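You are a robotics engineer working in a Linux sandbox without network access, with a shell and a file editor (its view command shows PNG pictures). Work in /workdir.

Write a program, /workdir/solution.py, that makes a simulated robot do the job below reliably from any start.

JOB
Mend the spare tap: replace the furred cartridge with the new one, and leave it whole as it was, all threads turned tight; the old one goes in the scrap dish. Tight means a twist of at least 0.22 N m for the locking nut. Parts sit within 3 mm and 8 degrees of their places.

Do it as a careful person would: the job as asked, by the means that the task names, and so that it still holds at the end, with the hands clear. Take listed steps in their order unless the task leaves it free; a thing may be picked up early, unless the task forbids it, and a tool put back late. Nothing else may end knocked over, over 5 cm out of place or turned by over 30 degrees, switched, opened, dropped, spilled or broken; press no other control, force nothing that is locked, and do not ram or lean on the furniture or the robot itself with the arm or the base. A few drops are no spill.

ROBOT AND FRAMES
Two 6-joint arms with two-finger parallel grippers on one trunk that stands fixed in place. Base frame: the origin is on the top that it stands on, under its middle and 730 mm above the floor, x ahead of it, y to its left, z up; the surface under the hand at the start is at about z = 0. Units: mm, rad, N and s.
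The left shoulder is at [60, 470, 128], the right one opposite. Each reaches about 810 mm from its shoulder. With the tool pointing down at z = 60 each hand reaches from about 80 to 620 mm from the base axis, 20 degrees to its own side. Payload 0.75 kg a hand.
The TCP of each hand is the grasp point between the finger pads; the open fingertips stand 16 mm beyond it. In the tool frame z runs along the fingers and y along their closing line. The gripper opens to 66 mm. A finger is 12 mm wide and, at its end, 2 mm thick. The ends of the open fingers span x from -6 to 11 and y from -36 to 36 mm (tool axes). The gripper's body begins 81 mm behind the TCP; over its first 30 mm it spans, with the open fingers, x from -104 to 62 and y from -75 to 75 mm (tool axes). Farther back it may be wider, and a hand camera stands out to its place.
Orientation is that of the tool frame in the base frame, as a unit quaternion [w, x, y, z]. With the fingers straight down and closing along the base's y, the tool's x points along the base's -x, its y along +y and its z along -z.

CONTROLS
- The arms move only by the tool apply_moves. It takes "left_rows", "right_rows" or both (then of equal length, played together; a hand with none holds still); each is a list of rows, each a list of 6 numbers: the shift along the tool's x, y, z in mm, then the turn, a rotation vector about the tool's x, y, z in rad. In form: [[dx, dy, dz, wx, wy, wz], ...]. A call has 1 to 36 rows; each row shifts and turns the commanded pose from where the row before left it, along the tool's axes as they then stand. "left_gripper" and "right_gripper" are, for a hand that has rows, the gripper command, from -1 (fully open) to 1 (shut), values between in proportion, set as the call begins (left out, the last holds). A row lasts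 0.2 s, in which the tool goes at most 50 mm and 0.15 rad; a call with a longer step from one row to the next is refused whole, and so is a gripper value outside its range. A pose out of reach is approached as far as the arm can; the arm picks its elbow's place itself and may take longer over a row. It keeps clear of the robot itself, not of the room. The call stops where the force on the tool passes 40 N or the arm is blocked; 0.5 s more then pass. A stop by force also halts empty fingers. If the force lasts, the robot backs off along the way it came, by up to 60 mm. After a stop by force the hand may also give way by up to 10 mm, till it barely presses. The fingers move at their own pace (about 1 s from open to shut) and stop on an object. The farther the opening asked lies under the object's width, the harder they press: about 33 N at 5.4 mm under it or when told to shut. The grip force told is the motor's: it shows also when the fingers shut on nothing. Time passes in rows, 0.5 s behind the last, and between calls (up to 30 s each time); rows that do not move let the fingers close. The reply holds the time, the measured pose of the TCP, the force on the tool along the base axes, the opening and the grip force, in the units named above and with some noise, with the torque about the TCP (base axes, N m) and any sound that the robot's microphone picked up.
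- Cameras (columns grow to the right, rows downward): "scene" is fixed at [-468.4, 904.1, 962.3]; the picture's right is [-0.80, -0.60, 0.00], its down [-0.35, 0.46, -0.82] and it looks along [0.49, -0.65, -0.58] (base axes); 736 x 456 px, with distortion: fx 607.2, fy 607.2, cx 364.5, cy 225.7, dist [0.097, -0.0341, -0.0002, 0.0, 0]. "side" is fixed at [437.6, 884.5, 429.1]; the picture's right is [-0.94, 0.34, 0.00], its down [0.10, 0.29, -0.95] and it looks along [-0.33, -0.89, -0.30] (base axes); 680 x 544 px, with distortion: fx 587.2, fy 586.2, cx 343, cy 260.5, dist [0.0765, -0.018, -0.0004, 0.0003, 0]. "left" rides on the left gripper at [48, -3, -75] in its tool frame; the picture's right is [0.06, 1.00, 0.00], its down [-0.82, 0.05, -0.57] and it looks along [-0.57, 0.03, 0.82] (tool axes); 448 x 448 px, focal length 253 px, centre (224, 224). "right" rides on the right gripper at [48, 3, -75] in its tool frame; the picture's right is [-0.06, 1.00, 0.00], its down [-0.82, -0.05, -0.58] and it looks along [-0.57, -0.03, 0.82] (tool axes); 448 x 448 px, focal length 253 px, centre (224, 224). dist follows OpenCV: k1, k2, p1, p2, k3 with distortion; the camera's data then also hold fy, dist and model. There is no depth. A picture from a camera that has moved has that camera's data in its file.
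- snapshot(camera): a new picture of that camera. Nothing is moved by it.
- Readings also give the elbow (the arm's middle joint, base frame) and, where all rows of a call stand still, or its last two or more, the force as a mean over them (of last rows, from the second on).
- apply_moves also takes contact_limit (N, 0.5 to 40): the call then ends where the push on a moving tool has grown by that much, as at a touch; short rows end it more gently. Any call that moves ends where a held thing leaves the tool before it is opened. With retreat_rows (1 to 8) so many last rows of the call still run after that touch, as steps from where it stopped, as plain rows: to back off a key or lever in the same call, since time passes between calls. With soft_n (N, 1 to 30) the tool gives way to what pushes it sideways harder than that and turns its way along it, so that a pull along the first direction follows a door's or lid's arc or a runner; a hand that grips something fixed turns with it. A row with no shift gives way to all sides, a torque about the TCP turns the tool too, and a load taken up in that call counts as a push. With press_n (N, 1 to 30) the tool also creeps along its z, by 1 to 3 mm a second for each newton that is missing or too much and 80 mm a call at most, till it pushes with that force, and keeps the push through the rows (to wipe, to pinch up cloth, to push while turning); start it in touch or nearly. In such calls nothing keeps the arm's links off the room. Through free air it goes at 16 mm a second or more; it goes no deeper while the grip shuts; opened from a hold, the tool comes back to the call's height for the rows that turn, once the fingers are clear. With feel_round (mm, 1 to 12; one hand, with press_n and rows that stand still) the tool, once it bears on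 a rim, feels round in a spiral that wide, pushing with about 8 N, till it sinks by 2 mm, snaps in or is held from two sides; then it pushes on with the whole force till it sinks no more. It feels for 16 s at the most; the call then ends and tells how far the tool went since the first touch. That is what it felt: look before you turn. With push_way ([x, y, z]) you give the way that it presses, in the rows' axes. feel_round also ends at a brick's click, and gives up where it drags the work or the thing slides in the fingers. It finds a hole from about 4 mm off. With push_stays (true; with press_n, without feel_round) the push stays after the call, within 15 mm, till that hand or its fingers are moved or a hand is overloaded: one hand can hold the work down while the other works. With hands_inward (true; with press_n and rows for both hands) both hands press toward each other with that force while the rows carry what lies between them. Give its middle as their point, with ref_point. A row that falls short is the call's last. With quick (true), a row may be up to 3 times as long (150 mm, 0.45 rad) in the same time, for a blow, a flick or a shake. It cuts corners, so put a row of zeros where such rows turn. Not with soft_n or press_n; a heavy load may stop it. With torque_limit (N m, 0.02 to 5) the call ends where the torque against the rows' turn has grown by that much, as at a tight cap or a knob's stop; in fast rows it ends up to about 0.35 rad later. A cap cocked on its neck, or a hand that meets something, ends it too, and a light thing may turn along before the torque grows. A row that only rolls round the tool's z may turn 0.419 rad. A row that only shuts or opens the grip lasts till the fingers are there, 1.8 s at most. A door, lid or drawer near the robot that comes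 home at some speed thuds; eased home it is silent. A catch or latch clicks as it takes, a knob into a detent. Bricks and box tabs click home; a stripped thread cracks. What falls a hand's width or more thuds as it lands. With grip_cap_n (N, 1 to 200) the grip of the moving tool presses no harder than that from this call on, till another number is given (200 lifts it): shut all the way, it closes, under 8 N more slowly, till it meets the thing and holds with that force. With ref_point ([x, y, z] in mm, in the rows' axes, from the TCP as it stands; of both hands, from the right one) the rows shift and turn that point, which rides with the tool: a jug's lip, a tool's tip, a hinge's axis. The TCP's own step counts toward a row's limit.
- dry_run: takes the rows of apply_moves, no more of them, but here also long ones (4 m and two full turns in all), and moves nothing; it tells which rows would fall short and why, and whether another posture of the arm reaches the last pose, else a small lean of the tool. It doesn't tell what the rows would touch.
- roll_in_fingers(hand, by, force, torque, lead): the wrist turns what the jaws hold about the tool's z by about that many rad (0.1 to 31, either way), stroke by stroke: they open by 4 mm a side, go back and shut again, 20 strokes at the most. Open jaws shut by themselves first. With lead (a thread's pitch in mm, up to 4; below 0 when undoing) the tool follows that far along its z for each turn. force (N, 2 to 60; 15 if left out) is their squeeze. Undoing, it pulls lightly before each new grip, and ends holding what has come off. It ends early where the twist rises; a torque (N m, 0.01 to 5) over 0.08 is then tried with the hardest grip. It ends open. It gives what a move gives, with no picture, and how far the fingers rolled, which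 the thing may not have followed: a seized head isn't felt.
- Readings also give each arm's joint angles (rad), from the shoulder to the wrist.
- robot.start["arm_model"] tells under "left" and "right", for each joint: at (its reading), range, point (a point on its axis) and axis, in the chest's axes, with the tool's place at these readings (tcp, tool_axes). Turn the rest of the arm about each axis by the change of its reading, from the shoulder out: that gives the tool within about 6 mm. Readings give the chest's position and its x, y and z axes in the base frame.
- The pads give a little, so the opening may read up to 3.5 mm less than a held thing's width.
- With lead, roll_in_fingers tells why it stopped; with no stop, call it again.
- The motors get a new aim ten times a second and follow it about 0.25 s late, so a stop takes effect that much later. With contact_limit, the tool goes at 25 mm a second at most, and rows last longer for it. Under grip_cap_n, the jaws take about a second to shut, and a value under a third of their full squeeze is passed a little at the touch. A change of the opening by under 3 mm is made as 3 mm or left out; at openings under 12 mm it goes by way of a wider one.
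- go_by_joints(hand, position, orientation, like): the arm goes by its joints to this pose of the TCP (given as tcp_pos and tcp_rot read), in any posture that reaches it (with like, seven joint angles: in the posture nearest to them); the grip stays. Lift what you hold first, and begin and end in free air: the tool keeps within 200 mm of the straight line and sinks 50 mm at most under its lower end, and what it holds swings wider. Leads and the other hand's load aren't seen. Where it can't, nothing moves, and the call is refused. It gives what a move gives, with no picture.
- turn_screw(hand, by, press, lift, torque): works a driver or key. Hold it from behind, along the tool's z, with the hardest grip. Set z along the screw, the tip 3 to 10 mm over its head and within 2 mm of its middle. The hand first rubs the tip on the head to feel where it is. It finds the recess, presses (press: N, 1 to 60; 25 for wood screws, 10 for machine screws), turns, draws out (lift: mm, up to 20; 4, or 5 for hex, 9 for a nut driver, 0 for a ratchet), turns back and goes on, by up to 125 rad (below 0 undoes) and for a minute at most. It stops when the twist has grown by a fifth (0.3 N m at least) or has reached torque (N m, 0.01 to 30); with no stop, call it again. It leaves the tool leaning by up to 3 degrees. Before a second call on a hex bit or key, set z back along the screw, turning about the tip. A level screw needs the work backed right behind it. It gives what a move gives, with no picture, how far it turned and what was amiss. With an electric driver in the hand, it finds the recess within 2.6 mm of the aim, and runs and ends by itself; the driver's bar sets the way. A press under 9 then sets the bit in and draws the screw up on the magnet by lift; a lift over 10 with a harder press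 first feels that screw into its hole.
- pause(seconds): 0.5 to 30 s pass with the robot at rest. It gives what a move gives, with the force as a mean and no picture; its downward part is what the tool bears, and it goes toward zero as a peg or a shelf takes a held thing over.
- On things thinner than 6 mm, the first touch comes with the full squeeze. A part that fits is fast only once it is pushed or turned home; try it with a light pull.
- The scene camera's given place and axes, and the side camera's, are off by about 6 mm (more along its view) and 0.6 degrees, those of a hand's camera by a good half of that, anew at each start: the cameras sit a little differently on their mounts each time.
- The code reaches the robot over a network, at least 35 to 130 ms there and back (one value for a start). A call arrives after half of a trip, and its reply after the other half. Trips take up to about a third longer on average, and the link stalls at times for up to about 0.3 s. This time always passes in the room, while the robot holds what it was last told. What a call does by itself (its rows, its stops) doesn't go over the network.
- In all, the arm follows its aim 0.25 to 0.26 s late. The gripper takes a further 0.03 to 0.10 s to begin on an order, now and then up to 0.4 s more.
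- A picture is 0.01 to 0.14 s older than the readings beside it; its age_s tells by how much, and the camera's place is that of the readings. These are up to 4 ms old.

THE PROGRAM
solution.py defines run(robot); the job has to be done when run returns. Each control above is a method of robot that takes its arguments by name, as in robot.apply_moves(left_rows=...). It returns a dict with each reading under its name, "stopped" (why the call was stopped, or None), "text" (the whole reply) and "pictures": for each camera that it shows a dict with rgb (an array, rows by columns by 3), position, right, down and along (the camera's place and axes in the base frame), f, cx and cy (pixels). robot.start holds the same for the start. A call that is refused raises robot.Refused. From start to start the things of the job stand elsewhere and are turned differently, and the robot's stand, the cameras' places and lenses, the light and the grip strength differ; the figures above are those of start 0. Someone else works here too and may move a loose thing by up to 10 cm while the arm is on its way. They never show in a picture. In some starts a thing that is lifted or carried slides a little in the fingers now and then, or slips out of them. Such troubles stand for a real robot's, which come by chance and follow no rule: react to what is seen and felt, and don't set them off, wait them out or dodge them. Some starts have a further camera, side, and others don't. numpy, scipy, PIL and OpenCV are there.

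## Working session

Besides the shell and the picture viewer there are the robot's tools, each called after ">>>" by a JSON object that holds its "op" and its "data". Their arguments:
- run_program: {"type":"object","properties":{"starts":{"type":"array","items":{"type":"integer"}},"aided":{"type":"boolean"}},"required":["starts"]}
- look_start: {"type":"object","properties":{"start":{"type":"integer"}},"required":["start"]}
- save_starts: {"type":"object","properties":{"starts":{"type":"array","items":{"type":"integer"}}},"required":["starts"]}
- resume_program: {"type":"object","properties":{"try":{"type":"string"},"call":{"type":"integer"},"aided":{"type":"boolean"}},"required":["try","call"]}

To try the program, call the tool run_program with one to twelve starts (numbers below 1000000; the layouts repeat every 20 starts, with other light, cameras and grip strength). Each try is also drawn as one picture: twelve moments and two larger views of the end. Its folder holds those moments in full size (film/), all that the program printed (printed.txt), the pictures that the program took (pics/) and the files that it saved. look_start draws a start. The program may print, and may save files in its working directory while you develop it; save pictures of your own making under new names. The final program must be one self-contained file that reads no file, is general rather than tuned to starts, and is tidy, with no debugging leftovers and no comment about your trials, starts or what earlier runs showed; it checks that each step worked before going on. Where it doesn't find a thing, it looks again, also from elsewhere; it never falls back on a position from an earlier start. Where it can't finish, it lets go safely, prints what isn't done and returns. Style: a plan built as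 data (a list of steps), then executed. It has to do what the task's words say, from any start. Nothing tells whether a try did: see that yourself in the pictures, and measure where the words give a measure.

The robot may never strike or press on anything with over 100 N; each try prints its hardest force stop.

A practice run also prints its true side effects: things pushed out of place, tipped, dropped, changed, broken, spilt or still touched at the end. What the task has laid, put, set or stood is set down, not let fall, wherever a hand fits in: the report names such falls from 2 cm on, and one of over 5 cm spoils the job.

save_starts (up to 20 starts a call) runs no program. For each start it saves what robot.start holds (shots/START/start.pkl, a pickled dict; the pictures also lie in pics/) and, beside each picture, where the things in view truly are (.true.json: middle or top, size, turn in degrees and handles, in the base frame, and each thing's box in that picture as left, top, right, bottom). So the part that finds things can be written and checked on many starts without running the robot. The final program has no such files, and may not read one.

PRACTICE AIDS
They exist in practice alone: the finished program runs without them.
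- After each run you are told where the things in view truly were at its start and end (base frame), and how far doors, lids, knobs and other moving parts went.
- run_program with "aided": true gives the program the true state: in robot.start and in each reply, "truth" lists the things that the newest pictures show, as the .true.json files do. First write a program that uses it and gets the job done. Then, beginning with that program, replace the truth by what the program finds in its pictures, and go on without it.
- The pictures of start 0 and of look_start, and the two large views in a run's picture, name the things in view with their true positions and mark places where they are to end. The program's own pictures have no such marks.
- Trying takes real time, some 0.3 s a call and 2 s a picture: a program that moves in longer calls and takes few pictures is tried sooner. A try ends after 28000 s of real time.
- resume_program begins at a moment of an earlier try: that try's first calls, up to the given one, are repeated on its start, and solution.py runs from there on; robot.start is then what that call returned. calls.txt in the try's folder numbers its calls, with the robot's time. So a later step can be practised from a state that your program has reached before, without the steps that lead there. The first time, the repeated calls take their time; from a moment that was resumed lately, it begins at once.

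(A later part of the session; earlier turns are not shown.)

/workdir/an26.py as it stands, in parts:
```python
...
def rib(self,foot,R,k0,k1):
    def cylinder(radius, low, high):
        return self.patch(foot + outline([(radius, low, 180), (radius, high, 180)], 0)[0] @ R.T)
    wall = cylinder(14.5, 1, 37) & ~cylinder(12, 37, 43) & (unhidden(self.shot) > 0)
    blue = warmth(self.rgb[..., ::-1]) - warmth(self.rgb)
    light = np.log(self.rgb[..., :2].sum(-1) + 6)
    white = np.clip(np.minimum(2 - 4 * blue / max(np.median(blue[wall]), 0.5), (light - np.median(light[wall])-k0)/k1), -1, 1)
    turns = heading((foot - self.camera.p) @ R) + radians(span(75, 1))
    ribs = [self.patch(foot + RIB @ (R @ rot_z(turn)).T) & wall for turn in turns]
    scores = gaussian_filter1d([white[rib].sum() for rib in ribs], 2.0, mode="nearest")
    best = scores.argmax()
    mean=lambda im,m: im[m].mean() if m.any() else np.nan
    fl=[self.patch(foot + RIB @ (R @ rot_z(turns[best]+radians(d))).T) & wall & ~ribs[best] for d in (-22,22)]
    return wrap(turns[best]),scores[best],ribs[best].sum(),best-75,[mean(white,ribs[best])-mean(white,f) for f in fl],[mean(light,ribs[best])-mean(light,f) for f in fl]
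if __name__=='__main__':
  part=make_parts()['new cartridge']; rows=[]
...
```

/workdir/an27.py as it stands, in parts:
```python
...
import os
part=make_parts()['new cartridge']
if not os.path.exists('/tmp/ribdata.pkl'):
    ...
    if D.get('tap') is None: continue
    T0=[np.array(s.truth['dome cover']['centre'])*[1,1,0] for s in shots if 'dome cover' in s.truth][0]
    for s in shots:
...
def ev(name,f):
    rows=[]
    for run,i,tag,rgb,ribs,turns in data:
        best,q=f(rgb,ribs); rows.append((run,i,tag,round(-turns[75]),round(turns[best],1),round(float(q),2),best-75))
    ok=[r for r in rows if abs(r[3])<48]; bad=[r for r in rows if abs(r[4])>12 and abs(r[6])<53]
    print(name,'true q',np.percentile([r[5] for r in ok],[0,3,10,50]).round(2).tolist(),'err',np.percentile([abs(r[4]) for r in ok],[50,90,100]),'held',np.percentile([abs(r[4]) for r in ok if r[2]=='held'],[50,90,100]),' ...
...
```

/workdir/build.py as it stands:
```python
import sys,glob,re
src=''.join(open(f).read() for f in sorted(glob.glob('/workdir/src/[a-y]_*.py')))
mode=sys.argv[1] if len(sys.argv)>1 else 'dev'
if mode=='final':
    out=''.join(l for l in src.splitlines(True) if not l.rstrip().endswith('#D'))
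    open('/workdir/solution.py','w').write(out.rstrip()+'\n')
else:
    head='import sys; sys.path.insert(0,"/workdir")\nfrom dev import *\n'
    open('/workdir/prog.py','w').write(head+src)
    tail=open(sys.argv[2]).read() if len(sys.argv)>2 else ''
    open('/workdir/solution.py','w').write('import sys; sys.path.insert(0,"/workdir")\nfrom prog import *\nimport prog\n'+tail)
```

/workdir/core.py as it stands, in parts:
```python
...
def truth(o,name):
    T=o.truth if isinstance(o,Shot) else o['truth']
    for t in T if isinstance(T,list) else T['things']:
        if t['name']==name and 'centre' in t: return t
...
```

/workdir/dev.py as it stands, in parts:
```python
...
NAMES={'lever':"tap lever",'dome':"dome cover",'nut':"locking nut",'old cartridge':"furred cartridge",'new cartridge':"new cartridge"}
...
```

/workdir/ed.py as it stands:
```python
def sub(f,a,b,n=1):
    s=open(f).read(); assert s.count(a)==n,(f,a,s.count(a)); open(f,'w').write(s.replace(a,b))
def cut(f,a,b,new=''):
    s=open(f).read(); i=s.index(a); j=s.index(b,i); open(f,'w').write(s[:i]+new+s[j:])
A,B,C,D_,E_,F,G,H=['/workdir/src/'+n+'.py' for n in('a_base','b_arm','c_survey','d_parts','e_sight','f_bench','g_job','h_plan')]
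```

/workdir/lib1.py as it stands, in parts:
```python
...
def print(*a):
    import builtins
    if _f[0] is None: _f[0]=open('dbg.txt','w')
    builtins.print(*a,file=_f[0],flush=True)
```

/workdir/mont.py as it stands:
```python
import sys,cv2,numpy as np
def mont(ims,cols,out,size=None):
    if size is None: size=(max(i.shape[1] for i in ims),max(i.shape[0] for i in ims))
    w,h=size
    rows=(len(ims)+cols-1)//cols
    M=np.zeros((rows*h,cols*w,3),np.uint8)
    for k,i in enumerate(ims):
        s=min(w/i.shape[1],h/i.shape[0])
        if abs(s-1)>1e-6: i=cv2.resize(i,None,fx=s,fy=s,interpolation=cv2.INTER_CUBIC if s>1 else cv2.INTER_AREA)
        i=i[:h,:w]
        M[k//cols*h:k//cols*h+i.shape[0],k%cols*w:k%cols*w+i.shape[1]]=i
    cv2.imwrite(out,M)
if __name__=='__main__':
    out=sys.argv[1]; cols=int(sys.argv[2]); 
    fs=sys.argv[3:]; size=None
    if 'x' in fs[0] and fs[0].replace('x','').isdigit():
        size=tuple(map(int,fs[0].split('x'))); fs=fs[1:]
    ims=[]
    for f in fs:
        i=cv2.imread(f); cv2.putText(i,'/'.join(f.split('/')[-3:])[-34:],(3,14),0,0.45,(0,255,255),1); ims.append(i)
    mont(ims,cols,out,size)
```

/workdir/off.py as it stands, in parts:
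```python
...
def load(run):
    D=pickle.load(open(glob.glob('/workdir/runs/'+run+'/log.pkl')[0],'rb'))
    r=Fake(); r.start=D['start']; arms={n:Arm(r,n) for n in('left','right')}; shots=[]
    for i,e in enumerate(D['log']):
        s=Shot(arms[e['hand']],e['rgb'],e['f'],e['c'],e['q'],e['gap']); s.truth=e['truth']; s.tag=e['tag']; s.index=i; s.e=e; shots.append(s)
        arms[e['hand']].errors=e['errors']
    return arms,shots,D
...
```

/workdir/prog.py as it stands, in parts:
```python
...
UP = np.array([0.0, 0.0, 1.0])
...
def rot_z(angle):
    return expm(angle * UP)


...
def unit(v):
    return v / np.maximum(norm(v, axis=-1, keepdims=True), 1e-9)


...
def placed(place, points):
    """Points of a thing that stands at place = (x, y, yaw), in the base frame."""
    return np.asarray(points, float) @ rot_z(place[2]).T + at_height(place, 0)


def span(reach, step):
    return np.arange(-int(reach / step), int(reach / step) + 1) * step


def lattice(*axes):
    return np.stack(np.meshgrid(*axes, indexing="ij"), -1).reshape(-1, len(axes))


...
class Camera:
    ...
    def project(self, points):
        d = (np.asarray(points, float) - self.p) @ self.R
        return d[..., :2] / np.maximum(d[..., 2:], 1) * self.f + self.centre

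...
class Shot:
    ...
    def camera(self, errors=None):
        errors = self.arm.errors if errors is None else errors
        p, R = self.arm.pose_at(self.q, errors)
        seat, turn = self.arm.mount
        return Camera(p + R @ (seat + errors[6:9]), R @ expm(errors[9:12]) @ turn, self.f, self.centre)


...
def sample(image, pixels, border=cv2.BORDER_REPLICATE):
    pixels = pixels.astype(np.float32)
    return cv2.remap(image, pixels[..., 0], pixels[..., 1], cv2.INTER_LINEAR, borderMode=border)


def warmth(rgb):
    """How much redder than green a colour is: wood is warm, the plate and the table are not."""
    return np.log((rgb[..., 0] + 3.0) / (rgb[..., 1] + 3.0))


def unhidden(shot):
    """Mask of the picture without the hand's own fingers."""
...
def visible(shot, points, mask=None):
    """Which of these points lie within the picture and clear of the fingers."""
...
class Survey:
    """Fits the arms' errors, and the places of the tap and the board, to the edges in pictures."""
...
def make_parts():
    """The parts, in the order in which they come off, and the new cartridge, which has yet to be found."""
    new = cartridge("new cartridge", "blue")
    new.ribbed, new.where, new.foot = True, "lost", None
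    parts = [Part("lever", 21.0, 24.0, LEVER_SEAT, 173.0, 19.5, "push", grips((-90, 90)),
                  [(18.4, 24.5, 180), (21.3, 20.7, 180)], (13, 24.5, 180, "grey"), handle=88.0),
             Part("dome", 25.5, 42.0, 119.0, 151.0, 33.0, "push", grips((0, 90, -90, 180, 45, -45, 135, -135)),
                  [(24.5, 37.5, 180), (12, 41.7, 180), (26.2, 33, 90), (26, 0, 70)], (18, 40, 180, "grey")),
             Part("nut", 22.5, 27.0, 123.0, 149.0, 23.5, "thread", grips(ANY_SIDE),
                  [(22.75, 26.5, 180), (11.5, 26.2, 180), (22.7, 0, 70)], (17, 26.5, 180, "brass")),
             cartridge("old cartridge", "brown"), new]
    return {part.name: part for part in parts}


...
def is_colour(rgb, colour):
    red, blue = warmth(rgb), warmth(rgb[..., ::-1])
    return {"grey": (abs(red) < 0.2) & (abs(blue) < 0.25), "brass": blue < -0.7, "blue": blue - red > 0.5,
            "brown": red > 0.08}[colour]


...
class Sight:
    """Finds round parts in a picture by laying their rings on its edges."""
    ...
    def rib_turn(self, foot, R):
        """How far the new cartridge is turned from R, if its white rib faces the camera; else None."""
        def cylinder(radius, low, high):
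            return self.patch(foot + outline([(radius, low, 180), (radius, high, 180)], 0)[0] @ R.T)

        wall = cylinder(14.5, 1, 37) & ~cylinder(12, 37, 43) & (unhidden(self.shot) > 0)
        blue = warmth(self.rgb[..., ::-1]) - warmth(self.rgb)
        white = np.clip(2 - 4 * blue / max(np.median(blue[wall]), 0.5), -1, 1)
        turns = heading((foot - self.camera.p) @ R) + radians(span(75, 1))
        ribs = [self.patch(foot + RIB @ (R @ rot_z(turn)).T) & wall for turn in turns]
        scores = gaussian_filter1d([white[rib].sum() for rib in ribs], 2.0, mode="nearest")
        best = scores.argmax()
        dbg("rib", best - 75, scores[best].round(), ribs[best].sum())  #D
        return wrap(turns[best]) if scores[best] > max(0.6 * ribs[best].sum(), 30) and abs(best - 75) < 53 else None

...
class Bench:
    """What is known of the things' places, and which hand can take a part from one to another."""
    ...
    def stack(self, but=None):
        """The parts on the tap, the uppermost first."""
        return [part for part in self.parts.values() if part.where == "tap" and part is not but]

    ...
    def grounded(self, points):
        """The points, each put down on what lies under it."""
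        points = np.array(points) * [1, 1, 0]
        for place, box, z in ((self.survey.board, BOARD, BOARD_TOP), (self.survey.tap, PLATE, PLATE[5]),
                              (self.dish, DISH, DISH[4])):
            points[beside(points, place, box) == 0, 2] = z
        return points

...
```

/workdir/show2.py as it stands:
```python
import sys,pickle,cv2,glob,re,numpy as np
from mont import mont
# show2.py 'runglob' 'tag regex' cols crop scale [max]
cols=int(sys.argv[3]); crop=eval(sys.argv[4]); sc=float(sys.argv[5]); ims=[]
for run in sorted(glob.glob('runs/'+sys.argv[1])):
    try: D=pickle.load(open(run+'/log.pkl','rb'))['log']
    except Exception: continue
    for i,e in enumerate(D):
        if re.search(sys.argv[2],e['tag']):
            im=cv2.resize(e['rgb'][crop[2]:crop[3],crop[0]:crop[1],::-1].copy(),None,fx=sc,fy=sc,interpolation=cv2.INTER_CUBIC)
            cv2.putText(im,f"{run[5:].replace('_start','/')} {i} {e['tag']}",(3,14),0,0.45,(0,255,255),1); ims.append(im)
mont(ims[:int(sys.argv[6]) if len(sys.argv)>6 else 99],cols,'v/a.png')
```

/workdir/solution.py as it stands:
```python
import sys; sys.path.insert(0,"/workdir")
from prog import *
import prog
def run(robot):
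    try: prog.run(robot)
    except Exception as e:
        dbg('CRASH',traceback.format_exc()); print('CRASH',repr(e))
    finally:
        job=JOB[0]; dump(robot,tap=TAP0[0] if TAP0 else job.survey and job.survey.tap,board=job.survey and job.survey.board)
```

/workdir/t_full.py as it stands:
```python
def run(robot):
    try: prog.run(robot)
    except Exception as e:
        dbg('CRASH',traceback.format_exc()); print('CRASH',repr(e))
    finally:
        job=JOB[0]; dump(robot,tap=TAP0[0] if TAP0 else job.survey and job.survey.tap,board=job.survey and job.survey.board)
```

```bash
cd /workdir && python3 - <<'E'
from ed import *
sub(E_,'''        white = np.clip(2 - 4 * blue / max(np.median(blue[wall]), 0.5), -1, 1)
''','''        light = np.log(self.rgb[..., :2].sum(-1) + 6)
        pale, bright = 2 - 4 * blue / max(np.median(blue[wall]), 0.5), 5 * (light - np.median(light[wall])) - 2
        white = (np.clip(pale, -1, 1) + np.clip(bright, -1, 1)) / 2
''')
sub(E_,"max(0.6 * ribs[best].sum(), 30)","max(0.25 * ribs[best].sum(), 30)")
E
cat >> an27.py <<'E'
def f(rgb,ribs):
    blue = warmth(rgb[..., ::-1]) - warmth(rgb); light=np.log(rgb[:,:2].sum(-1)+6); light-=np.median(light)
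    white=(np.clip(2-4*blue/max(np.median(blue),.5),-1,1)+np.clip(5*light-2,-1,1))/2
    sc=gaussian_filter1d(ribs@white,2.,mode='nearest'); b=sc.argmax()
    return b,sc[b]/max(ribs[b].sum(),100)
ev('ratio',f)
E
python3 an27.py | tail -1; grep -h FELL runs/024_*/dbg.txt | python3 -c "
import sys
for l in sys.stdin:
    t=eval(l[5:]); print(t['name'][:9],t['centre'],t['tilt'],t['yaw'],t.get('foot_top_z'),end=' | ')
"; python3 show2.py '024_*' 'close' 6 '(74,374,0,300)' 0.8
```

```text
ratio true q [0.31, 0.48, 0.62, 0.74] err [0.5 1.5 2.8] held [0.4 1.4 2.7] false q [0.19]
new cartr [75.0, -67.0, 15.0] 90 4.0 [-1.0, 32.0] | tap lever [389.0, 301.0, 17.0] 150 -92.0 [-7.0, 41.0] | dome cove [389.0, 120.0, 29.0] 81 -59.0 [-5.0, 62.0] | locking n [201.0, 287.0, 38.0] 90 -151.0 [8.0, 67.0] | furred ca [232.0, 69.0, 60.0] 0 -113.0 [29.0, 91.0] | new cartr [369.0, -86.0, 46.0] 0 -51.0 [15.0, 77.0] | tap lever [325.0, -52.0, 27.0] 180 -1.0 [15.0, 39.0] | dome cove [601.0, 846.0, -709.0] 180 107.0 [-730.0, -688.0] | locking n [330.0, 76.0, 35.0] 161 112.0 [15.0, 56.0] | furred ca [367.0, -16.0, 30.0] 90 91.0 [9.0, 50.0] | new cartr [145.0, -117.0, 37.0] 74 40.0 [13.0, 62.0] | tap lever [345.0, 64.0, 14.0] 30 120.0 [-20.0, 48.0] | dome cove [182.0, 213.0, 36.0] 0 -92.0 [15.0, 57.0] | locking n [49.0, 206.0, 22.0] 89 -110.0 [-9.0, 54.0] | furred ca [228.0, 46.0, 29.0] 90 -1.0 [7.0, 51.0] | new cartr [131.0, -186.0, 29.0] 90 -73.0 [7.0, 51.0] | tap lever [301.0, -55.0, 27.0] 180 -87.0 [15.0, 39.0] | dome cove [286.0, 79.0, 36.0] 180 134.0 [15.0, 57.0] | locking n [386.0, 655.0, 23.0] 90 68.0 [-6.0, 51.0] | furred ca [258.0, -116.0, 43.0] 91 71.0 [21.0, 65.0] | new cartr [392.0, -91.0, 29.0] 90 115.0 [7.0, 51.0] | tap lever [331.0, 108.0, 35.0] 167 -132.0 [12.0, 59.0] | dome cove [512.0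, -2.0, 21.0] 180 139.0 [0.0, 42.0] | locking n [486.0, -61.0, 14.0] 0 -38.0 [0.0, 28.0] | furred ca [309.0, 24.0, 45.0] 91 -110.0 [26.0, 64.0] | 
```

View /workdir/v/a.png

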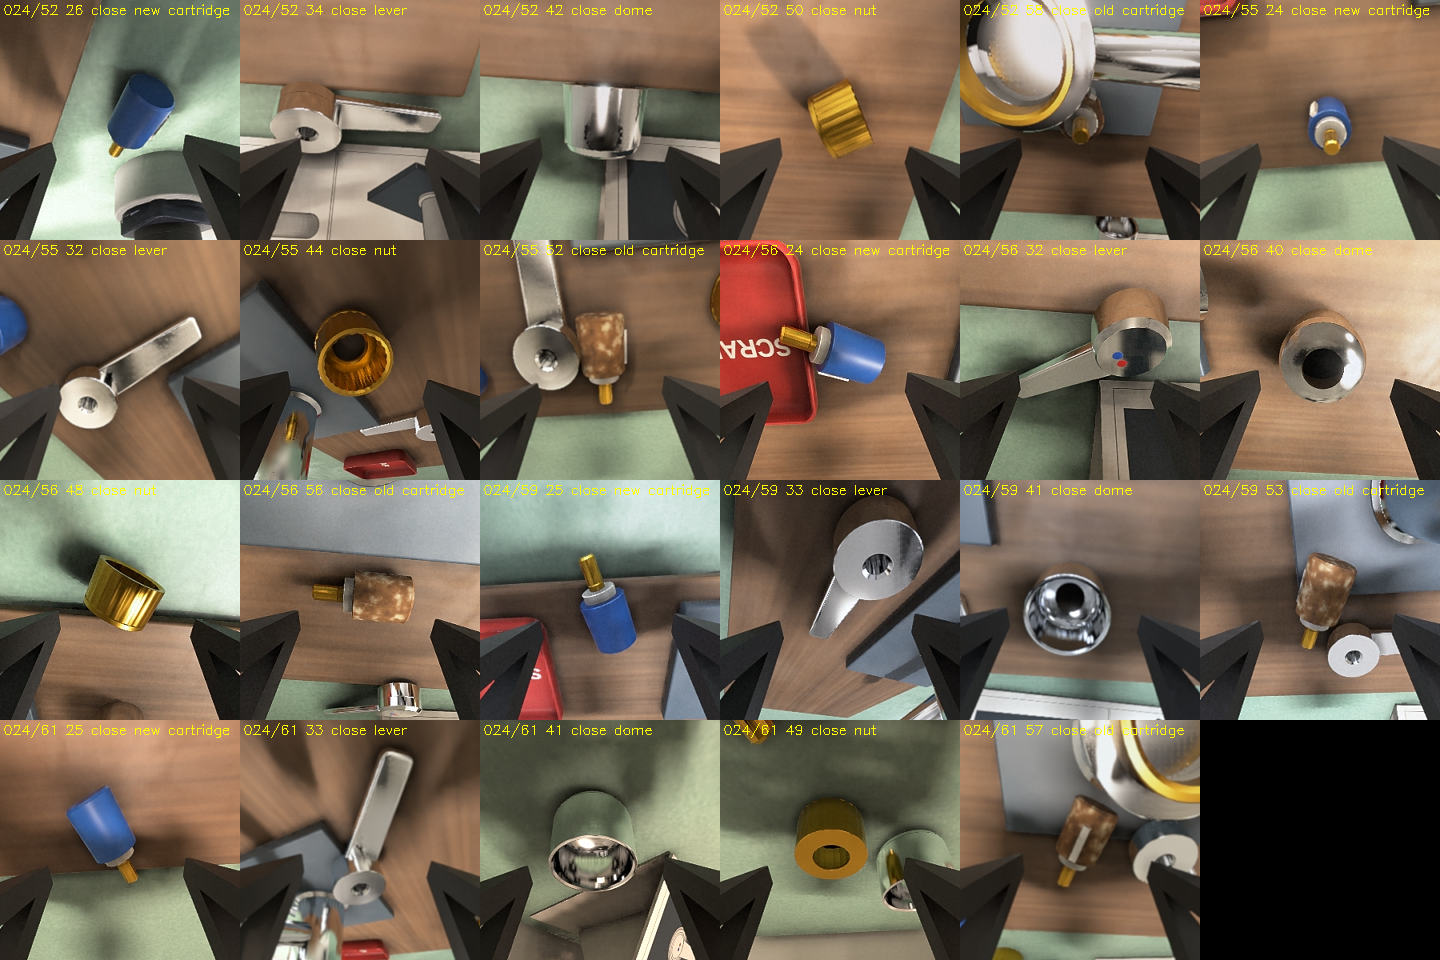

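```bash
cd /workdir && cat > an28.py <<'E'
from off import *
from functools import cache
PROF={'lever':((6,0),(21,0),(21,21),(18.4,24)),'dome':((23.5,0),(25.7,0),(25.7,34),(24.5,37.5),(12,41.7)),'nut':((19.5,0),(22.6,0),(22.6,26.5),(11.5,26.5)),
 'old cartridge':((15,0),(15,37),(11,37.5),(11,41.5),(4.7,42),(4.7,61))}
PROF['new cartridge']=PROF['old cartridge']
@cache
def contour(profile, spacing):
    """A round body's edges as seen from its +x side: points, tangents, and for each two planes..."""
    corners = np.array([(0, profile[0][1]), *profile, (0, profile[-1][1])], float)
    sides = unit(np.diff(corners, axis=0))
    rows = []
    for (r, z), top, a, b in zip(corners[1:], corners[2:, 1], sides, sides[1:]):
        for angle in np.linspace(0, 2 * pi, int(2 * pi * r / spacing) + 4, endpoint=False):
            out = rot_z(angle)[:, 0]
            point = r * out + z * UP
            faces = [dz * out - dr * UP for dr, dz in (a, b)]
            rows.append([*point, *np.cross(UP, out), *faces[0], faces[0] @ point, *faces[1], faces[1] @ point, 1 + (a[0]*b[1] - a[1]*b[0] < 0)])
        for height in np.arange(z + 2, top - 2, spacing):
            rows += [[0.17 * r, side * 0.985 * r, height, *UP, *(1, 0, 0, 2.5 * r) * 2, 1] for side in (-1, 1)]
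    return np.array(rows, np.float32)
def frames(axes, toward):
    u = unit(toward - axes * np.sum(toward * axes, -1, keepdims=True))
    return np.stack([u, np.cross(axes, u), axes], -2)
def shape(self, part, feet, axes, spacing):
    C = contour(PROF[part.name], spacing)
    F = frames(axes, self.camera.p - feet).astype(np.float32)
    eye = np.einsum('nij,nj->ni', F, self.camera.p - feet)
    shows = 1 * (eye @ C[:, 6:9].T > C[:, 9]) + (eye @ C[:, 10:13].T > C[:, 13]) >= C[:, 14]
    return feet[:, None].astype(np.float32) + C[:, :3] @ F, C[:, 3:6] @ F, shows
def match(self, points, tangents, shows, blur):
    if not hasattr(self,'cache'): self.cache={}
    if blur not in self.cache: self.cache[blur]=cv2.GaussianBlur(self.edges, (0, 0), blur) if blur else self.edges
    edges=self.cache[blur]
    R=self.camera.R.astype(np.float32)
    d=(points-self.camera.p.astype(np.float32))@R; t=tangents@R
    z=np.maximum(d[...,2],1); x=d[...,0]/z; y=d[...,1]/z
    tx=t[...,0]-x*t[...,2]; ty=t[...,1]-y*t[...,2]
    e=cv2.remap(edges,x*np.float32(self.camera.f)+np.float32(self.camera.centre[0]),y*np.float32(self.camera.f)+np.float32(self.camera.centre[1]),cv2.INTER_LINEAR,borderMode=cv2.BORDER_CONSTANT)
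    s=(e[...,0]*(ty*ty-tx*tx)-2*e[...,1]*tx*ty)/(tx*tx+ty*ty+1e-4)
    return (s*shows).sum(-1)/shows.sum(-1)
def score(sights, part, mids, axes, blur, spacing):
    total,n=np.zeros(len(mids)),np.zeros(len(mids))
    for s in sights:
        seen=visible(s.shot,mids,s.mask)&(norm(mids-s.camera.p,axis=1)<430)
        if seen.any():
            total[seen]+=match(s,*shape(s,part,mids[seen]-axes[seen]*part.height/2,axes[seen],spacing),blur); n+=seen
    return total/(n+.5)
def refine(sights, part, mid, axis, size=1.0):
    moves=lattice(*[(-1,0,1)]*5)
    for blur,step in ((2,4),(2,3),(1.3,2.5),(1.3,2),(.8,1.3),(.8,1),(0,.6),(0,.4)):
        F=frames(axis,np.array([.3,.7,.1]))
        mids=mid+moves[:,:3]*step*size; axes=unit(axis+moves[:,3:]@F[:2]*step*size/25)
        sc=score(sights,part,mids,axes,blur,4); k=sc.argmax(); mid,axis=mids[k],axes[k]
    return sc[k],mid,axis
AXES=[UP,-UP]+[rot_z(a)[:,0] for a in np.arange(16)*pi/8]
def bench(arms,D):
    b=Bench(list(arms.values())); b.survey=Survey(D['tap']); b.survey.board=D['board']; b.dish=D.get('dish',np.array([-900,0,0.])); return b
def sight(s):
    s.arm.errors=s.e['errors']; si=Sight(s); si.mask=unhidden(s); return si
COL={'lever':'grey','dome':'grey','nut':'brass','old cartridge':'brown','new cartridge':'blue'}
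def search(b,sights,part,K=10):
    ground=b.grounded(placed(b.survey.board,lattice(span(240,4),span(400,4),[0])))
    keep=np.zeros(len(ground),bool)
    for s in sights:
        col=cv2.blur(is_colour(s.rgb,COL[part.name]).astype(np.float32),(25,25))
        m=ground+part.radius*UP
        keep|=visible(s.shot,m,s.mask)&(sample(col,s.camera.project(m)[None][:, :, :].reshape(-1,1,2))[:,0]>.2)&(norm(m-s.camera.p,axis=1)<430)
    ground=ground[keep]
    if not len(ground): return []
    mids=np.vstack([ground+(part.height/2 if a[2] else part.radius)*UP for a in AXES]); axes=np.repeat(AXES,len(ground),0)
    sc=np.concatenate([score(sights,part,m,a,2.0,7) for m,a in zip(np.split(mids,len(AXES)),np.split(axes,len(AXES)))])
    out=[]
    for _ in range(K):
        k=sc.argmax(); out.append((*refine(sights,part,mids[k],axes[k]),sc[k]))
        sc[(norm(mids-mids[k],axis=1)<15)&(axes@axes[k]>.6)]=-1
    return sorted(out,key=lambda o:-o[0])
def draw(si,part,mid,axis,size=150,sc=1.6,txt=''):
    P,T,S=shape(si,part,(mid-axis*part.height/2)[None],axis[None],3)
    im=cv2.resize(si.shot.rgb[...,::-1].copy(),None,fx=sc,fy=sc,interpolation=cv2.INTER_CUBIC)
    for p in (si.camera.project(P[S])+.5)*sc: cv2.circle(im,(int(p[0]),int(p[1])),1,(0,255,0),-1)
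    c=(si.camera.project(mid)*sc).astype(int); h=int(size*sc/2); im=cv2.copyMakeBorder(im,h,h,h,h,0); c=np.clip(c,0,447*sc).astype(int)
    im=im[c[1]:c[1]+2*h,c[0]:c[0]+2*h].copy(); cv2.putText(im,txt,(3,14),0,.45,(0,255,255),1); return im
def true_mid(sh,name,D,T0):
    t=sh.truth.get(NAMES[name])
    return None if t is None else (rot_z(D['tap'][2])@(np.array(t['centre'],float)-T0)+[D['tap'][0],D['tap'][1],0],t['tilt'])
def cases():
    for run in (52,55,56,59,61):
        arms,shots,D=load(f'024_start{run}'); b=bench(arms,D)
        T0=[np.array(s.truth['dome cover']['centre'])*[1,1,0] for s in shots if 'dome cover' in s.truth][0]
        for name in ('new cartridge','lever','dome','nut','old cartridge'):
            ss={k:[s for s in shots if s.tag==k+' '+name] for k in('fell','over','close')}
            if ss['close']: yield run,name,b,ss,true_mid(ss['close'][0],name,D,T0)
if __name__=='__main__':
    ims=[]
    for run,name,b,ss,(tm,tilt) in cases():
        part=b.parts[name]; sights=[sight(s) for s in ss['over']]; t0=time.time()
        out=search(b,sights,part)
        near=[i for i,o in enumerate(out) if norm(o[1]-tm)<(45 if name=='lever' else 10)]
        print(run,name,'tilt',tilt,'%.1fs'%(time.time()-t0),'rank',near[:3],' | '.join('%.2f d%.0f t%.0f'%(o[0],norm(o[1]-tm),np.degrees(np.arccos(o[2][2]))) for o in out[:3]))
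        if out: ims.append(draw(sight(ss['close'][0]),part,*out[near[0] if near else 0][1:3],txt=f'{run} {name}'))
    mont(ims,6,'v/a.png')
E
python3 build.py dev t_full.py; python3 an28.py
```

```text
52 new cartridge tilt 90 0.4s rank [0, 3] 0.36 d2 t86 | 0.27 d25 t92 | 0.27 d25 t94
52 lever tilt 150 1.0s rank [3, 4, 5] 0.30 d124 t87 | 0.30 d114 t77 | 0.26 d135 t77
52 dome tilt 81 1.8s rank [8] 0.29 d148 t75 | 0.26 d147 t110 | 0.26 d59 t88
52 nut tilt 90 0.4s rank [0, 1, 2] 0.39 d1 t89 | 0.35 d1 t91 | 0.23 d6 t172
52 old cartridge tilt 0 2.2s rank [0] 0.29 d2 t1 | 0.20 d184 t75 | 0.19 d254 t102
55 new cartridge tilt 0 0.4s rank [0] 0.42 d2 t0 | 0.24 d13 t171 | 0.16 d15 t85
55 lever tilt 180 1.7s rank [0, 1] 0.39 d34 t174 | 0.35 d35 t7 | 0.24 d95 t25
55 nut tilt 161 0.4s rank [0, 1, 9] 0.46 d1 t161 | 0.30 d9 t1 | 0.27 d243 t93
55 old cartridge tilt 90 1.5s rank [3] 0.43 d111 t0 | 0.28 d108 t174 | 0.24 d68 t91
56 new cartridge tilt 74 0.4s rank [1] 0.27 d23 t110 | 0.26 d2 t69 | 0.19 d29 t93
56 lever tilt 30 1.0s rank [] 0.39 d155 t73 | 0.36 d178 t73 | 0.26 d94 t98
56 dome tilt 0 2.4s rank [0, 1] 0.33 d1 t1 | 0.25 d8 t178 | 0.22 d187 t86
56 nut tilt 89 0.5s rank [0, 1, 7] 0.32 d1 t88 | 0.30 d1 t91 | 0.26 d24 t94
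56 old cartridge tilt 90 1.5s rank [] 0.31 d206 t144 | 0.30 d128 t154 | 0.25 d148 t98
59 new cartridge tilt 90 0.3s rank [0] 0.27 d1 t85 | 0.24 d25 t98 | 0.18 d19 t6
59 lever tilt 180 1.6s rank [0, 1] 0.36 d35 t171 | 0.27 d35 t5 | 0.24 d252 t90
59 dome tilt 180 3.2s rank [0, 1, 9] 0.33 d4 t169 | 0.32 d5 t7 | 0.31 d136 t89
59 old cartridge tilt 91 1.4s rank [2] 0.26 d130 t102 | 0.24 d147 t109 | 0.24 d2 t90
61 new cartridge tilt 90 0.4s rank [0, 1] 0.33 d2 t90 | 0.32 d2 t88 | 0.27 d27 t89
61 lever tilt 167 1.3s rank [0, 1, 2] 0.46 d34 t169 | 0.34 d34 t11 | 0.33 d17 t95
61 dome tilt 180 1.8s rank [2, 3, 8] 0.24 d286 t99 | 0.23 d289 t90 | 0.22 d7 t169
61 nut tilt 0 0.5s rank [0, 1, 2] 0.61 d4 t1 | 0.54 d4 t7 | 0.43 d3 t180
61 old cartridge tilt 91 1.8s rank [] 0.34 d142 t87 | 0.31 d142 t97 | 0.28 d160 t163
```

View /workdir/v/a.png

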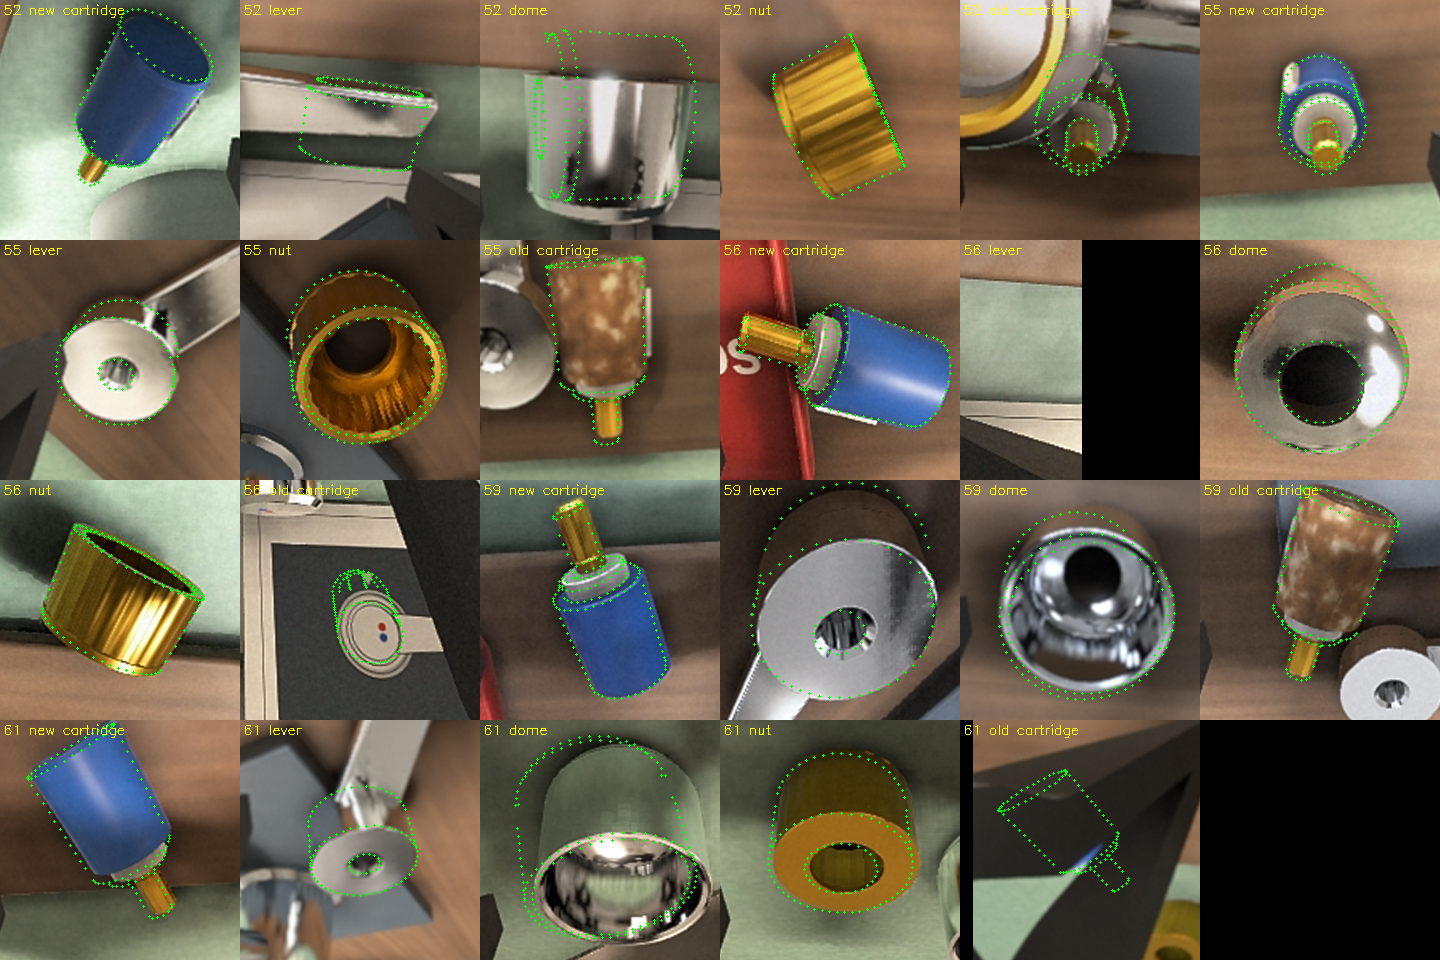

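```bash
cd /workdir && cat > an29.py <<'E'
import an28
from an28 import *
K2,K1,KC=.5,.5,1
def match(self, points, tangents, shows, blur):
    if not hasattr(self,'cache'): self.cache={}
    if blur not in self.cache: self.cache[blur]=cv2.GaussianBlur(self.edges, (0, 0), blur) if blur else self.edges
    edges=self.cache[blur]
    R=self.camera.R.astype(np.float32)
    d=(points-self.camera.p.astype(np.float32))@R; t=tangents@R
    z=np.maximum(d[...,2],1); x=d[...,0]/z; y=d[...,1]/z
    T=t[...,0]-x*t[...,2]+1j*(t[...,1]-y*t[...,2]); T=T*T/(abs(T)**2+1e-4)
    e=cv2.remap(edges,x*np.float32(self.camera.f)+np.float32(self.camera.centre[0]),y*np.float32(self.camera.f)+np.float32(self.camera.centre[1]),cv2.INTER_LINEAR,borderMode=cv2.BORDER_CONSTANT)
    w=shows/shows.sum(-1,keepdims=True,dtype=np.float32)
    s=-(e[...,0]*T.real+e[...,1]*T.imag)*w
    P=x+1j*y; P-=(P*w).sum(-1,keepdims=True); P/=abs(P)+1e-6
    return s.sum(-1)-K2*abs((s*T).sum(-1))-K1*abs((s*P).sum(-1))
MARK={'lever':(12,'grey'),'dome':(21,'grey'),'nut':(13,'brass'),'old cartridge':(53,'brass'),'new cartridge':(18,'blue')}
def score(sights, part, mids, axes, blur, spacing):
    total,n=np.zeros(len(mids)),np.zeros(len(mids))
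    for s in sights:
        seen=visible(s.shot,mids,s.mask)&(norm(mids-s.camera.p,axis=1)<430)
        if seen.any():
            total[seen]+=match(s,*shape(s,part,mids[seen]-axes[seen]*part.height/2,axes[seen],spacing),blur); n+=seen
    return total/(n+.5)
an28.score=score
def search(b,sights,part,K=12,others=()):
    ground=b.grounded(placed(b.survey.board,lattice(np.arange(-240,170,4),span(400,4),[0])))
    ground=ground[norm(ground[:,:2]-b.survey.tap[:2],axis=1)>22+part.radius/2]
    for o in others: ground=ground[norm(ground[:,:2]-o[:2],axis=1)>25]
    mids=np.vstack([ground+(part.height/2 if a[2] else part.radius)*UP for a in AXES]); axes=np.repeat(AXES,len(ground),0)
    keep=np.zeros(len(mids)); n=keep.copy(); z,colour=MARK[part.name]
    m=mids+axes*(z-part.height/2)
    for s in sights:
        col=cv2.dilate(cv2.blur(is_colour(s.rgb,colour).astype(np.float32),(7,7)),np.ones((13,13)))
        v=visible(s.shot,m,s.mask)&(norm(m-s.camera.p,axis=1)<430); px=s.camera.project(m[v]).astype(int)
        keep[v]+=col[px[:,1],px[:,0]]>.5; n+=v
    keep=keep>n/2; mids,axes=mids[keep],axes[keep]
    if not len(mids): return []
    ch=len(mids)//4000+1
    sc=np.concatenate([score(sights,part,m,a,2.0,7) for m,a in zip(np.array_split(mids,ch),np.array_split(axes,ch))])
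    out=[]
    for _ in range(K):
        k=sc.argmax(); out.append((*refine(sights,part,mids[k],axes[k]),sc[k]))
        sc[(norm(mids-mids[k],axis=1)<15)&(axes@axes[k]>.6)]=-1
    return sorted(out,key=lambda o:-o[0])
def others(sh,name,D,T0): 
    return [true_mid(sh,n,D,T0)[0] for n in NAMES if n!=name and NAMES[n] in sh.truth]
def cases():
    for run in (52,55,56,59,61):
        arms,shots,D=load(f'024_start{run}'); b=bench(arms,D)
        T0=[np.array(s.truth['dome cover']['centre'])*[1,1,0] for s in shots if 'dome cover' in s.truth][0]
        for name in ('new cartridge','lever','dome','nut','old cartridge'):
            ss={k:[s for s in shots if s.tag==k+' '+name] for k in('fell','over','close')}
            if ss['close']: yield run,name,b,ss,true_mid(ss['close'][0],name,D,T0),[o for s in ss['over'] for o in others(s,name,D,T0)]
if __name__=='__main__':
    ims=[]
    for run,name,b,ss,(tm,tilt),oth in cases():
        part=b.parts[name]; sights=[sight(s) for s in ss['over']]; t0=time.time()
        out=search(b,sights,part,others=oth)
        near=[i for i,o in enumerate(out) if abs(norm(o[1]-tm)-34*(name=='lever'))<10]
        print(run,name,'tilt',tilt,'%.1fs'%(time.time()-t0),'rank',near[:3],' | '.join('%.2f d%.0f t%.0f'%(o[0],norm(o[1]-tm),np.degrees(np.arccos(o[2][2]))) for o in out[:3]))
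        if out and 0 not in near:
            ims+=[draw(s,part,*out[0][1:3],txt=f'{run} {name}') for s in sights]
    mont(ims,6,'v/a.png')
E
python3 an29.py
```

```text
52 new cartridge tilt 90 0.8s rank [0, 1] 0.32 d1 t88 | 0.27 d4 t87 | 0.22 d25 t95
52 lever tilt 150 0.9s rank [0, 1, 9] 0.31 d33 t152 | 0.19 d34 t16 | 0.18 d241 t61
52 dome tilt 81 1.4s rank [0, 1, 2] 0.18 d3 t79 | 0.13 d6 t163 | 0.13 d10 t95
52 nut tilt 90 0.7s rank [0, 1, 2] 0.29 d1 t89 | 0.29 d1 t91 | 0.24 d2 t85
52 old cartridge tilt 0 0.5s rank [0] 0.25 d3 t1 | 0.15 d198 t29 | 0.12 d200 t68
55 new cartridge tilt 0 0.7s rank [0] 0.35 d2 t1 | 0.18 d14 t169 | 0.10 d16 t103
55 lever tilt 180 1.5s rank [0, 1, 2] 0.31 d35 t176 | 0.27 d35 t5 | 0.17 d43 t117
55 nut tilt 161 0.7s rank [0, 1, 2] 0.44 d1 t161 | 0.44 d0 t161 | 0.27 d9 t2
55 old cartridge tilt 90 0.6s rank [0] 0.19 d2 t85 | 0.13 d32 t88 | 0.10 d225 t11
56 new cartridge tilt 74 0.8s rank [2, 9] 0.22 d23 t108 | 0.21 d23 t107 | 0.20 d2 t76
56 lever tilt 30 0.8s rank [0, 1] 0.22 d34 t30 | 0.15 d34 t169 | 0.13 d232 t101
56 dome tilt 0 2.0s rank [0, 1, 4] 0.28 d1 t1 | 0.22 d10 t168 | 0.14 d20 t149
56 nut tilt 89 0.7s rank [0, 1, 11] 0.23 d2 t86 | 0.22 d1 t93 | 0.16 d10 t176
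56 old cartridge tilt 90 0.5s rank [0] 0.15 d3 t84 | 0.10 d119 t151 | 0.09 d112 t115
59 new cartridge tilt 90 0.5s rank [0] 0.23 d1 t83 | 0.19 d22 t102 | 0.12 d20 t7
59 lever tilt 180 1.4s rank [0, 1, 3] 0.29 d36 t168 | 0.22 d35 t5 | 0.14 d232 t103
59 dome tilt 180 3.0s rank [0, 1, 2] 0.29 d2 t172 | 0.27 d6 t11 | 0.27 d10 t13
59 old cartridge tilt 91 0.5s rank [0, 1] 0.22 d2 t90 | 0.22 d1 t90 | 0.13 d137 t32
61 new cartridge tilt 90 0.6s rank [0, 1] 0.31 d2 t90 | 0.31 d2 t90 | 0.24 d26 t97
61 lever tilt 167 1.4s rank [0, 1, 2] 0.42 d34 t170 | 0.33 d35 t10 | 0.30 d34 t10
61 dome tilt 180 1.2s rank [] 0.11 d229 t21 | 0.09 d244 t82 | 0.09 d312 t95
61 nut tilt 0 0.6s rank [] 0.07 d77 t11 | 0.07 d20 t77 | 0.06 d80 t82
61 old cartridge tilt 91 0.6s rank [1] 0.22 d160 t164 | 0.21 d1 t85 | 0.09 d119 t162
```

View /workdir/v/a.png

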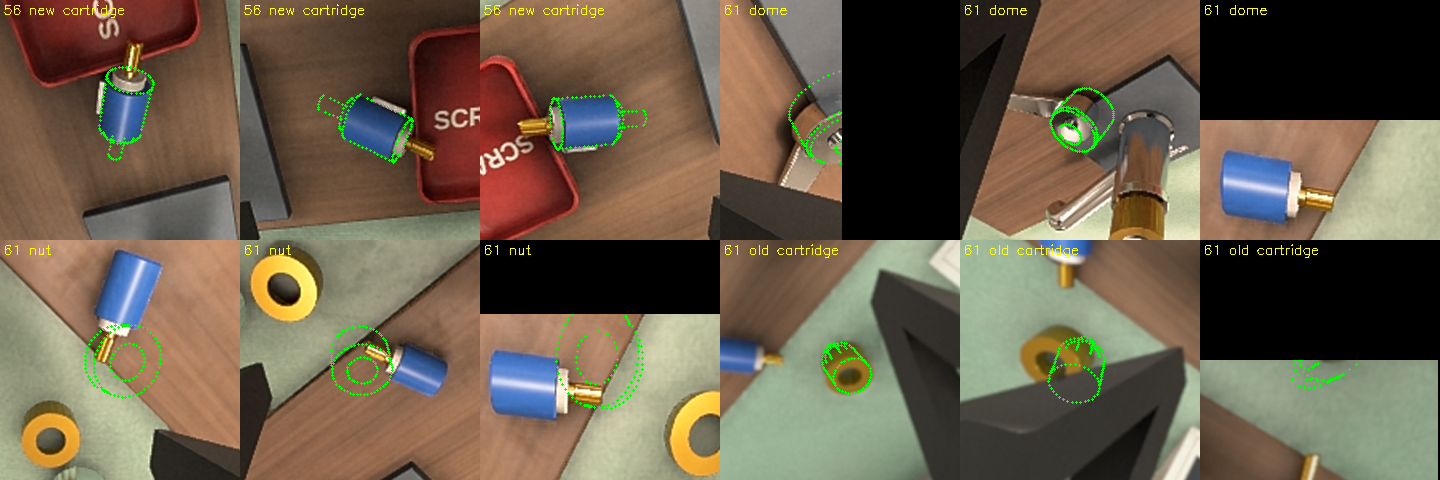

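```bash
cd /workdir && cat > an30.py <<'E'
import an28,an29
from an29 import *
MARKS={'lever':[(21,12,'grey')],'dome':[(20,21,'grey')],'nut':[(20,13,'brass')],'old cartridge':[(0,53,'brass'),(13,20,'brown')],'new cartridge':[(0,53,'brass'),(13,20,'blue')]}
MARKS['lever']=[(0,12,'grey')]; MARKS['dome']=[(0,21,'grey')]
def tinted(sights,part,mids,axes):
    keep=np.zeros(len(mids)); n=keep.copy()
    for s in sights:
        v=visible(s.shot,mids,s.mask)&(norm(mids-s.camera.p,axis=1)<430); ok=v.copy()
        for r,z,colour in MARKS[part.name]:
            m=mids+axes*(z-part.height/2)+r*frames(axes,s.camera.p-mids)[:,0]
            col=cv2.dilate(cv2.blur(is_colour(s.rgb,colour).astype(np.float32),(5,5)),np.ones((15,15)))
            px=np.clip(s.camera.project(m),0,447).astype(int); ok&=col[px[:,1],px[:,0]]>.5
        keep+=ok; n+=v
    return keep>n/2
def hyp(b,part,pts):
    ground=b.grounded(pts)
    AX=[a for a in AXES if a[2]>=0 or 'cart' not in part.name]
    return np.vstack([ground+(part.height/2 if a[2] else part.radius)*UP for a in AX]),np.repeat(AX,len(ground),0)
def search(sights,part,mids,axes,K=10):
    keep=tinted(sights,part,mids,axes); mids,axes=mids[keep],axes[keep]
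    if not len(mids): return []
    ch=len(mids)//4000+1
    sc=np.concatenate([score(sights,part,m,a,2.0,7) for m,a in zip(np.array_split(mids,ch),np.array_split(axes,ch))])
    out=[]
    for _ in range(K):
        k=sc.argmax(); out.append((*refine(sights,part,mids[k],axes[k]),sc[k]))
        sc[(norm(mids-mids[k],axis=1)<15)&(axes@axes[k]>.6)]=-1
    return sorted([o for o in out if tinted(sights,part,o[1][None],o[2][None])[0]],key=lambda o:-o[0])
if __name__=='__main__':
    ims=[]
    for run,name,b,ss,(tm,tilt),oth in cases():
        part=b.parts[name]; sights=[sight(s) for s in ss['over']]
        pts=placed(b.survey.board,lattice(span(260,4),span(400,4),[0]))
        pts=pts[norm(pts[:,:2]-b.survey.tap[:2],axis=1)>22+part.radius/2]
        for o in oth: pts=pts[norm(pts[:,:2]-o[:2],axis=1)>25]
        out=search(sights,part,*hyp(b,part,pts))
        near=[i for i,o in enumerate(out) if abs(norm(o[1]-tm)-34*(name=='lever'))<10]
        if not near: print(run,name,'MISS'); continue
        m=out[near[0]][1]; both=[sight(ss['close'][0])]+sights[1:]
        txt=''
        for nm in ('lever','dome','nut','old cartridge','new cartridge'):
            o=search(both,b.parts[nm],*hyp(b,b.parts[nm],m+lattice(span(15,3),span(15,3),[0])))
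            if nm==name:
                best=o[0]; alt=[x for x in o if x[2]@best[2]<.5]
                txt=f'{best[0]:.2f} (close {score(both[:1],part,best[1][None],best[2][None],0,4)[0]*1.5:.2f}) d{norm(best[1]-tm):.0f} t{np.degrees(np.arccos(best[2][2])):.0f} flipped {alt[0][0] if alt else 0:.2f} |'+txt
                ims.append(draw(both[0],part,*best[1:3],txt=f'{run} {name}'))
            elif o: txt+=f' {nm[:3]} {o[0][0]:.2f}'
        print(run,name[:5],'tilt',tilt,'rank',near[0],'%.2f'%out[near[0]][0],txt)
    mont(ims,6,'v/a.png')
E
time python3 an30.py
```

```text
52 new c tilt 90 rank 0 0.32 0.29 (close 0.30) d1 t87 flipped 0.00 | lev 0.03 dom 0.09 nut -0.01
52 lever tilt 150 rank 0 0.31 0.21 (close 0.22) d34 t27 flipped 0.16 | dom 0.12
52 dome tilt 81 rank 0 0.18 0.20 (close 0.34) d2 t80 flipped 0.15 | lev 0.13
52 nut tilt 90 rank 0 0.29 0.25 (close 0.25) d1 t88 flipped 0.25 | old 0.09
52 old c tilt 0 rank 0 0.25 0.19 (close 0.18) d2 t1 flipped 0.09 | lev 0.09 dom 0.08 nut 0.07
55 new c tilt 0 rank 0 0.36 0.33 (close 0.38) d3 t0 flipped 0.00 | lev 0.22 dom 0.14 nut 0.09 old 0.33
55 lever tilt 180 rank 0 0.31 0.28 (close 0.30) d33 t179 flipped 0.23 | dom 0.14
55 nut tilt 161 rank 0 0.44 0.37 (close 0.36) d0 t161 flipped 0.32 | lev 0.07 dom 0.05 old 0.14
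55 old c tilt 90 rank 0 0.19 0.18 (close 0.30) d3 t91 flipped 0.10 | lev 0.09 dom 0.05 nut 0.08
56 new c tilt 74 rank 0 0.20 0.24 (close 0.33) d2 t73 flipped 0.00 | lev 0.12 dom 0.12 nut 0.05 old 0.06
56 lever tilt 30 rank 0 0.22 0.24 (close 0.28) d35 t30 flipped 0.14 | dom 0.09
56 dome tilt 0 rank 0 0.28 0.30 (close 0.39) d2 t0 flipped 0.25 | lev 0.16
56 nut tilt 89 rank 0 0.23 0.23 (close 0.25) d2 t88 flipped 0.23 | lev 0.17 dom 0.13 old 0.10
56 old c tilt 90 rank 0 0.15 0.16 (close 0.18) d2 t84 flipped 0.08 | lev 0.07 dom 0.06 nut 0.07
59 new c tilt 90 rank 0 0.23 0.23 (close 0.29) d2 t87 flipped 0.00 | lev 0.08 dom 0.08 nut 0.03 old 0.05
59 lever tilt 180 rank 0 0.29 0.28 (close 0.24) d35 t174 flipped 0.22 | dom 0.07
59 dome tilt 180 rank 0 0.29 0.31 (close 0.40) d1 t176 flipped 0.27 | lev 0.20
59 old c tilt 91 rank 0 0.22 0.21 (close 0.28) d1 t91 flipped 0.00 | lev 0.12 dom 0.06 nut 0.04
61 new c tilt 90 rank 0 0.31 0.26 (close 0.36) d3 t93 flipped 0.00 | lev 0.14 dom 0.09 nut 0.04 old 0.05
61 lever tilt 167 rank 0 0.42 0.34 (close 0.27) d34 t167 flipped 0.26 | dom 0.09
61 dome tilt 180 rank 0 0.20 0.18 (close 0.27) d9 t176 flipped 0.15 | lev 0.15
61 nut tilt 0 rank 0 0.58 0.44 (close 0.25) d4 t2 flipped 0.29 | lev 0.24 dom 0.17 old 0.11
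61 old c tilt 91 rank 0 0.21 0.25 (close 0.39) d0 t88 flipped 0.07 | lev 0.13 dom 0.09 nut 0.04
real	1m23.923s
user	1m43.236s
sys	0m2.163s
```

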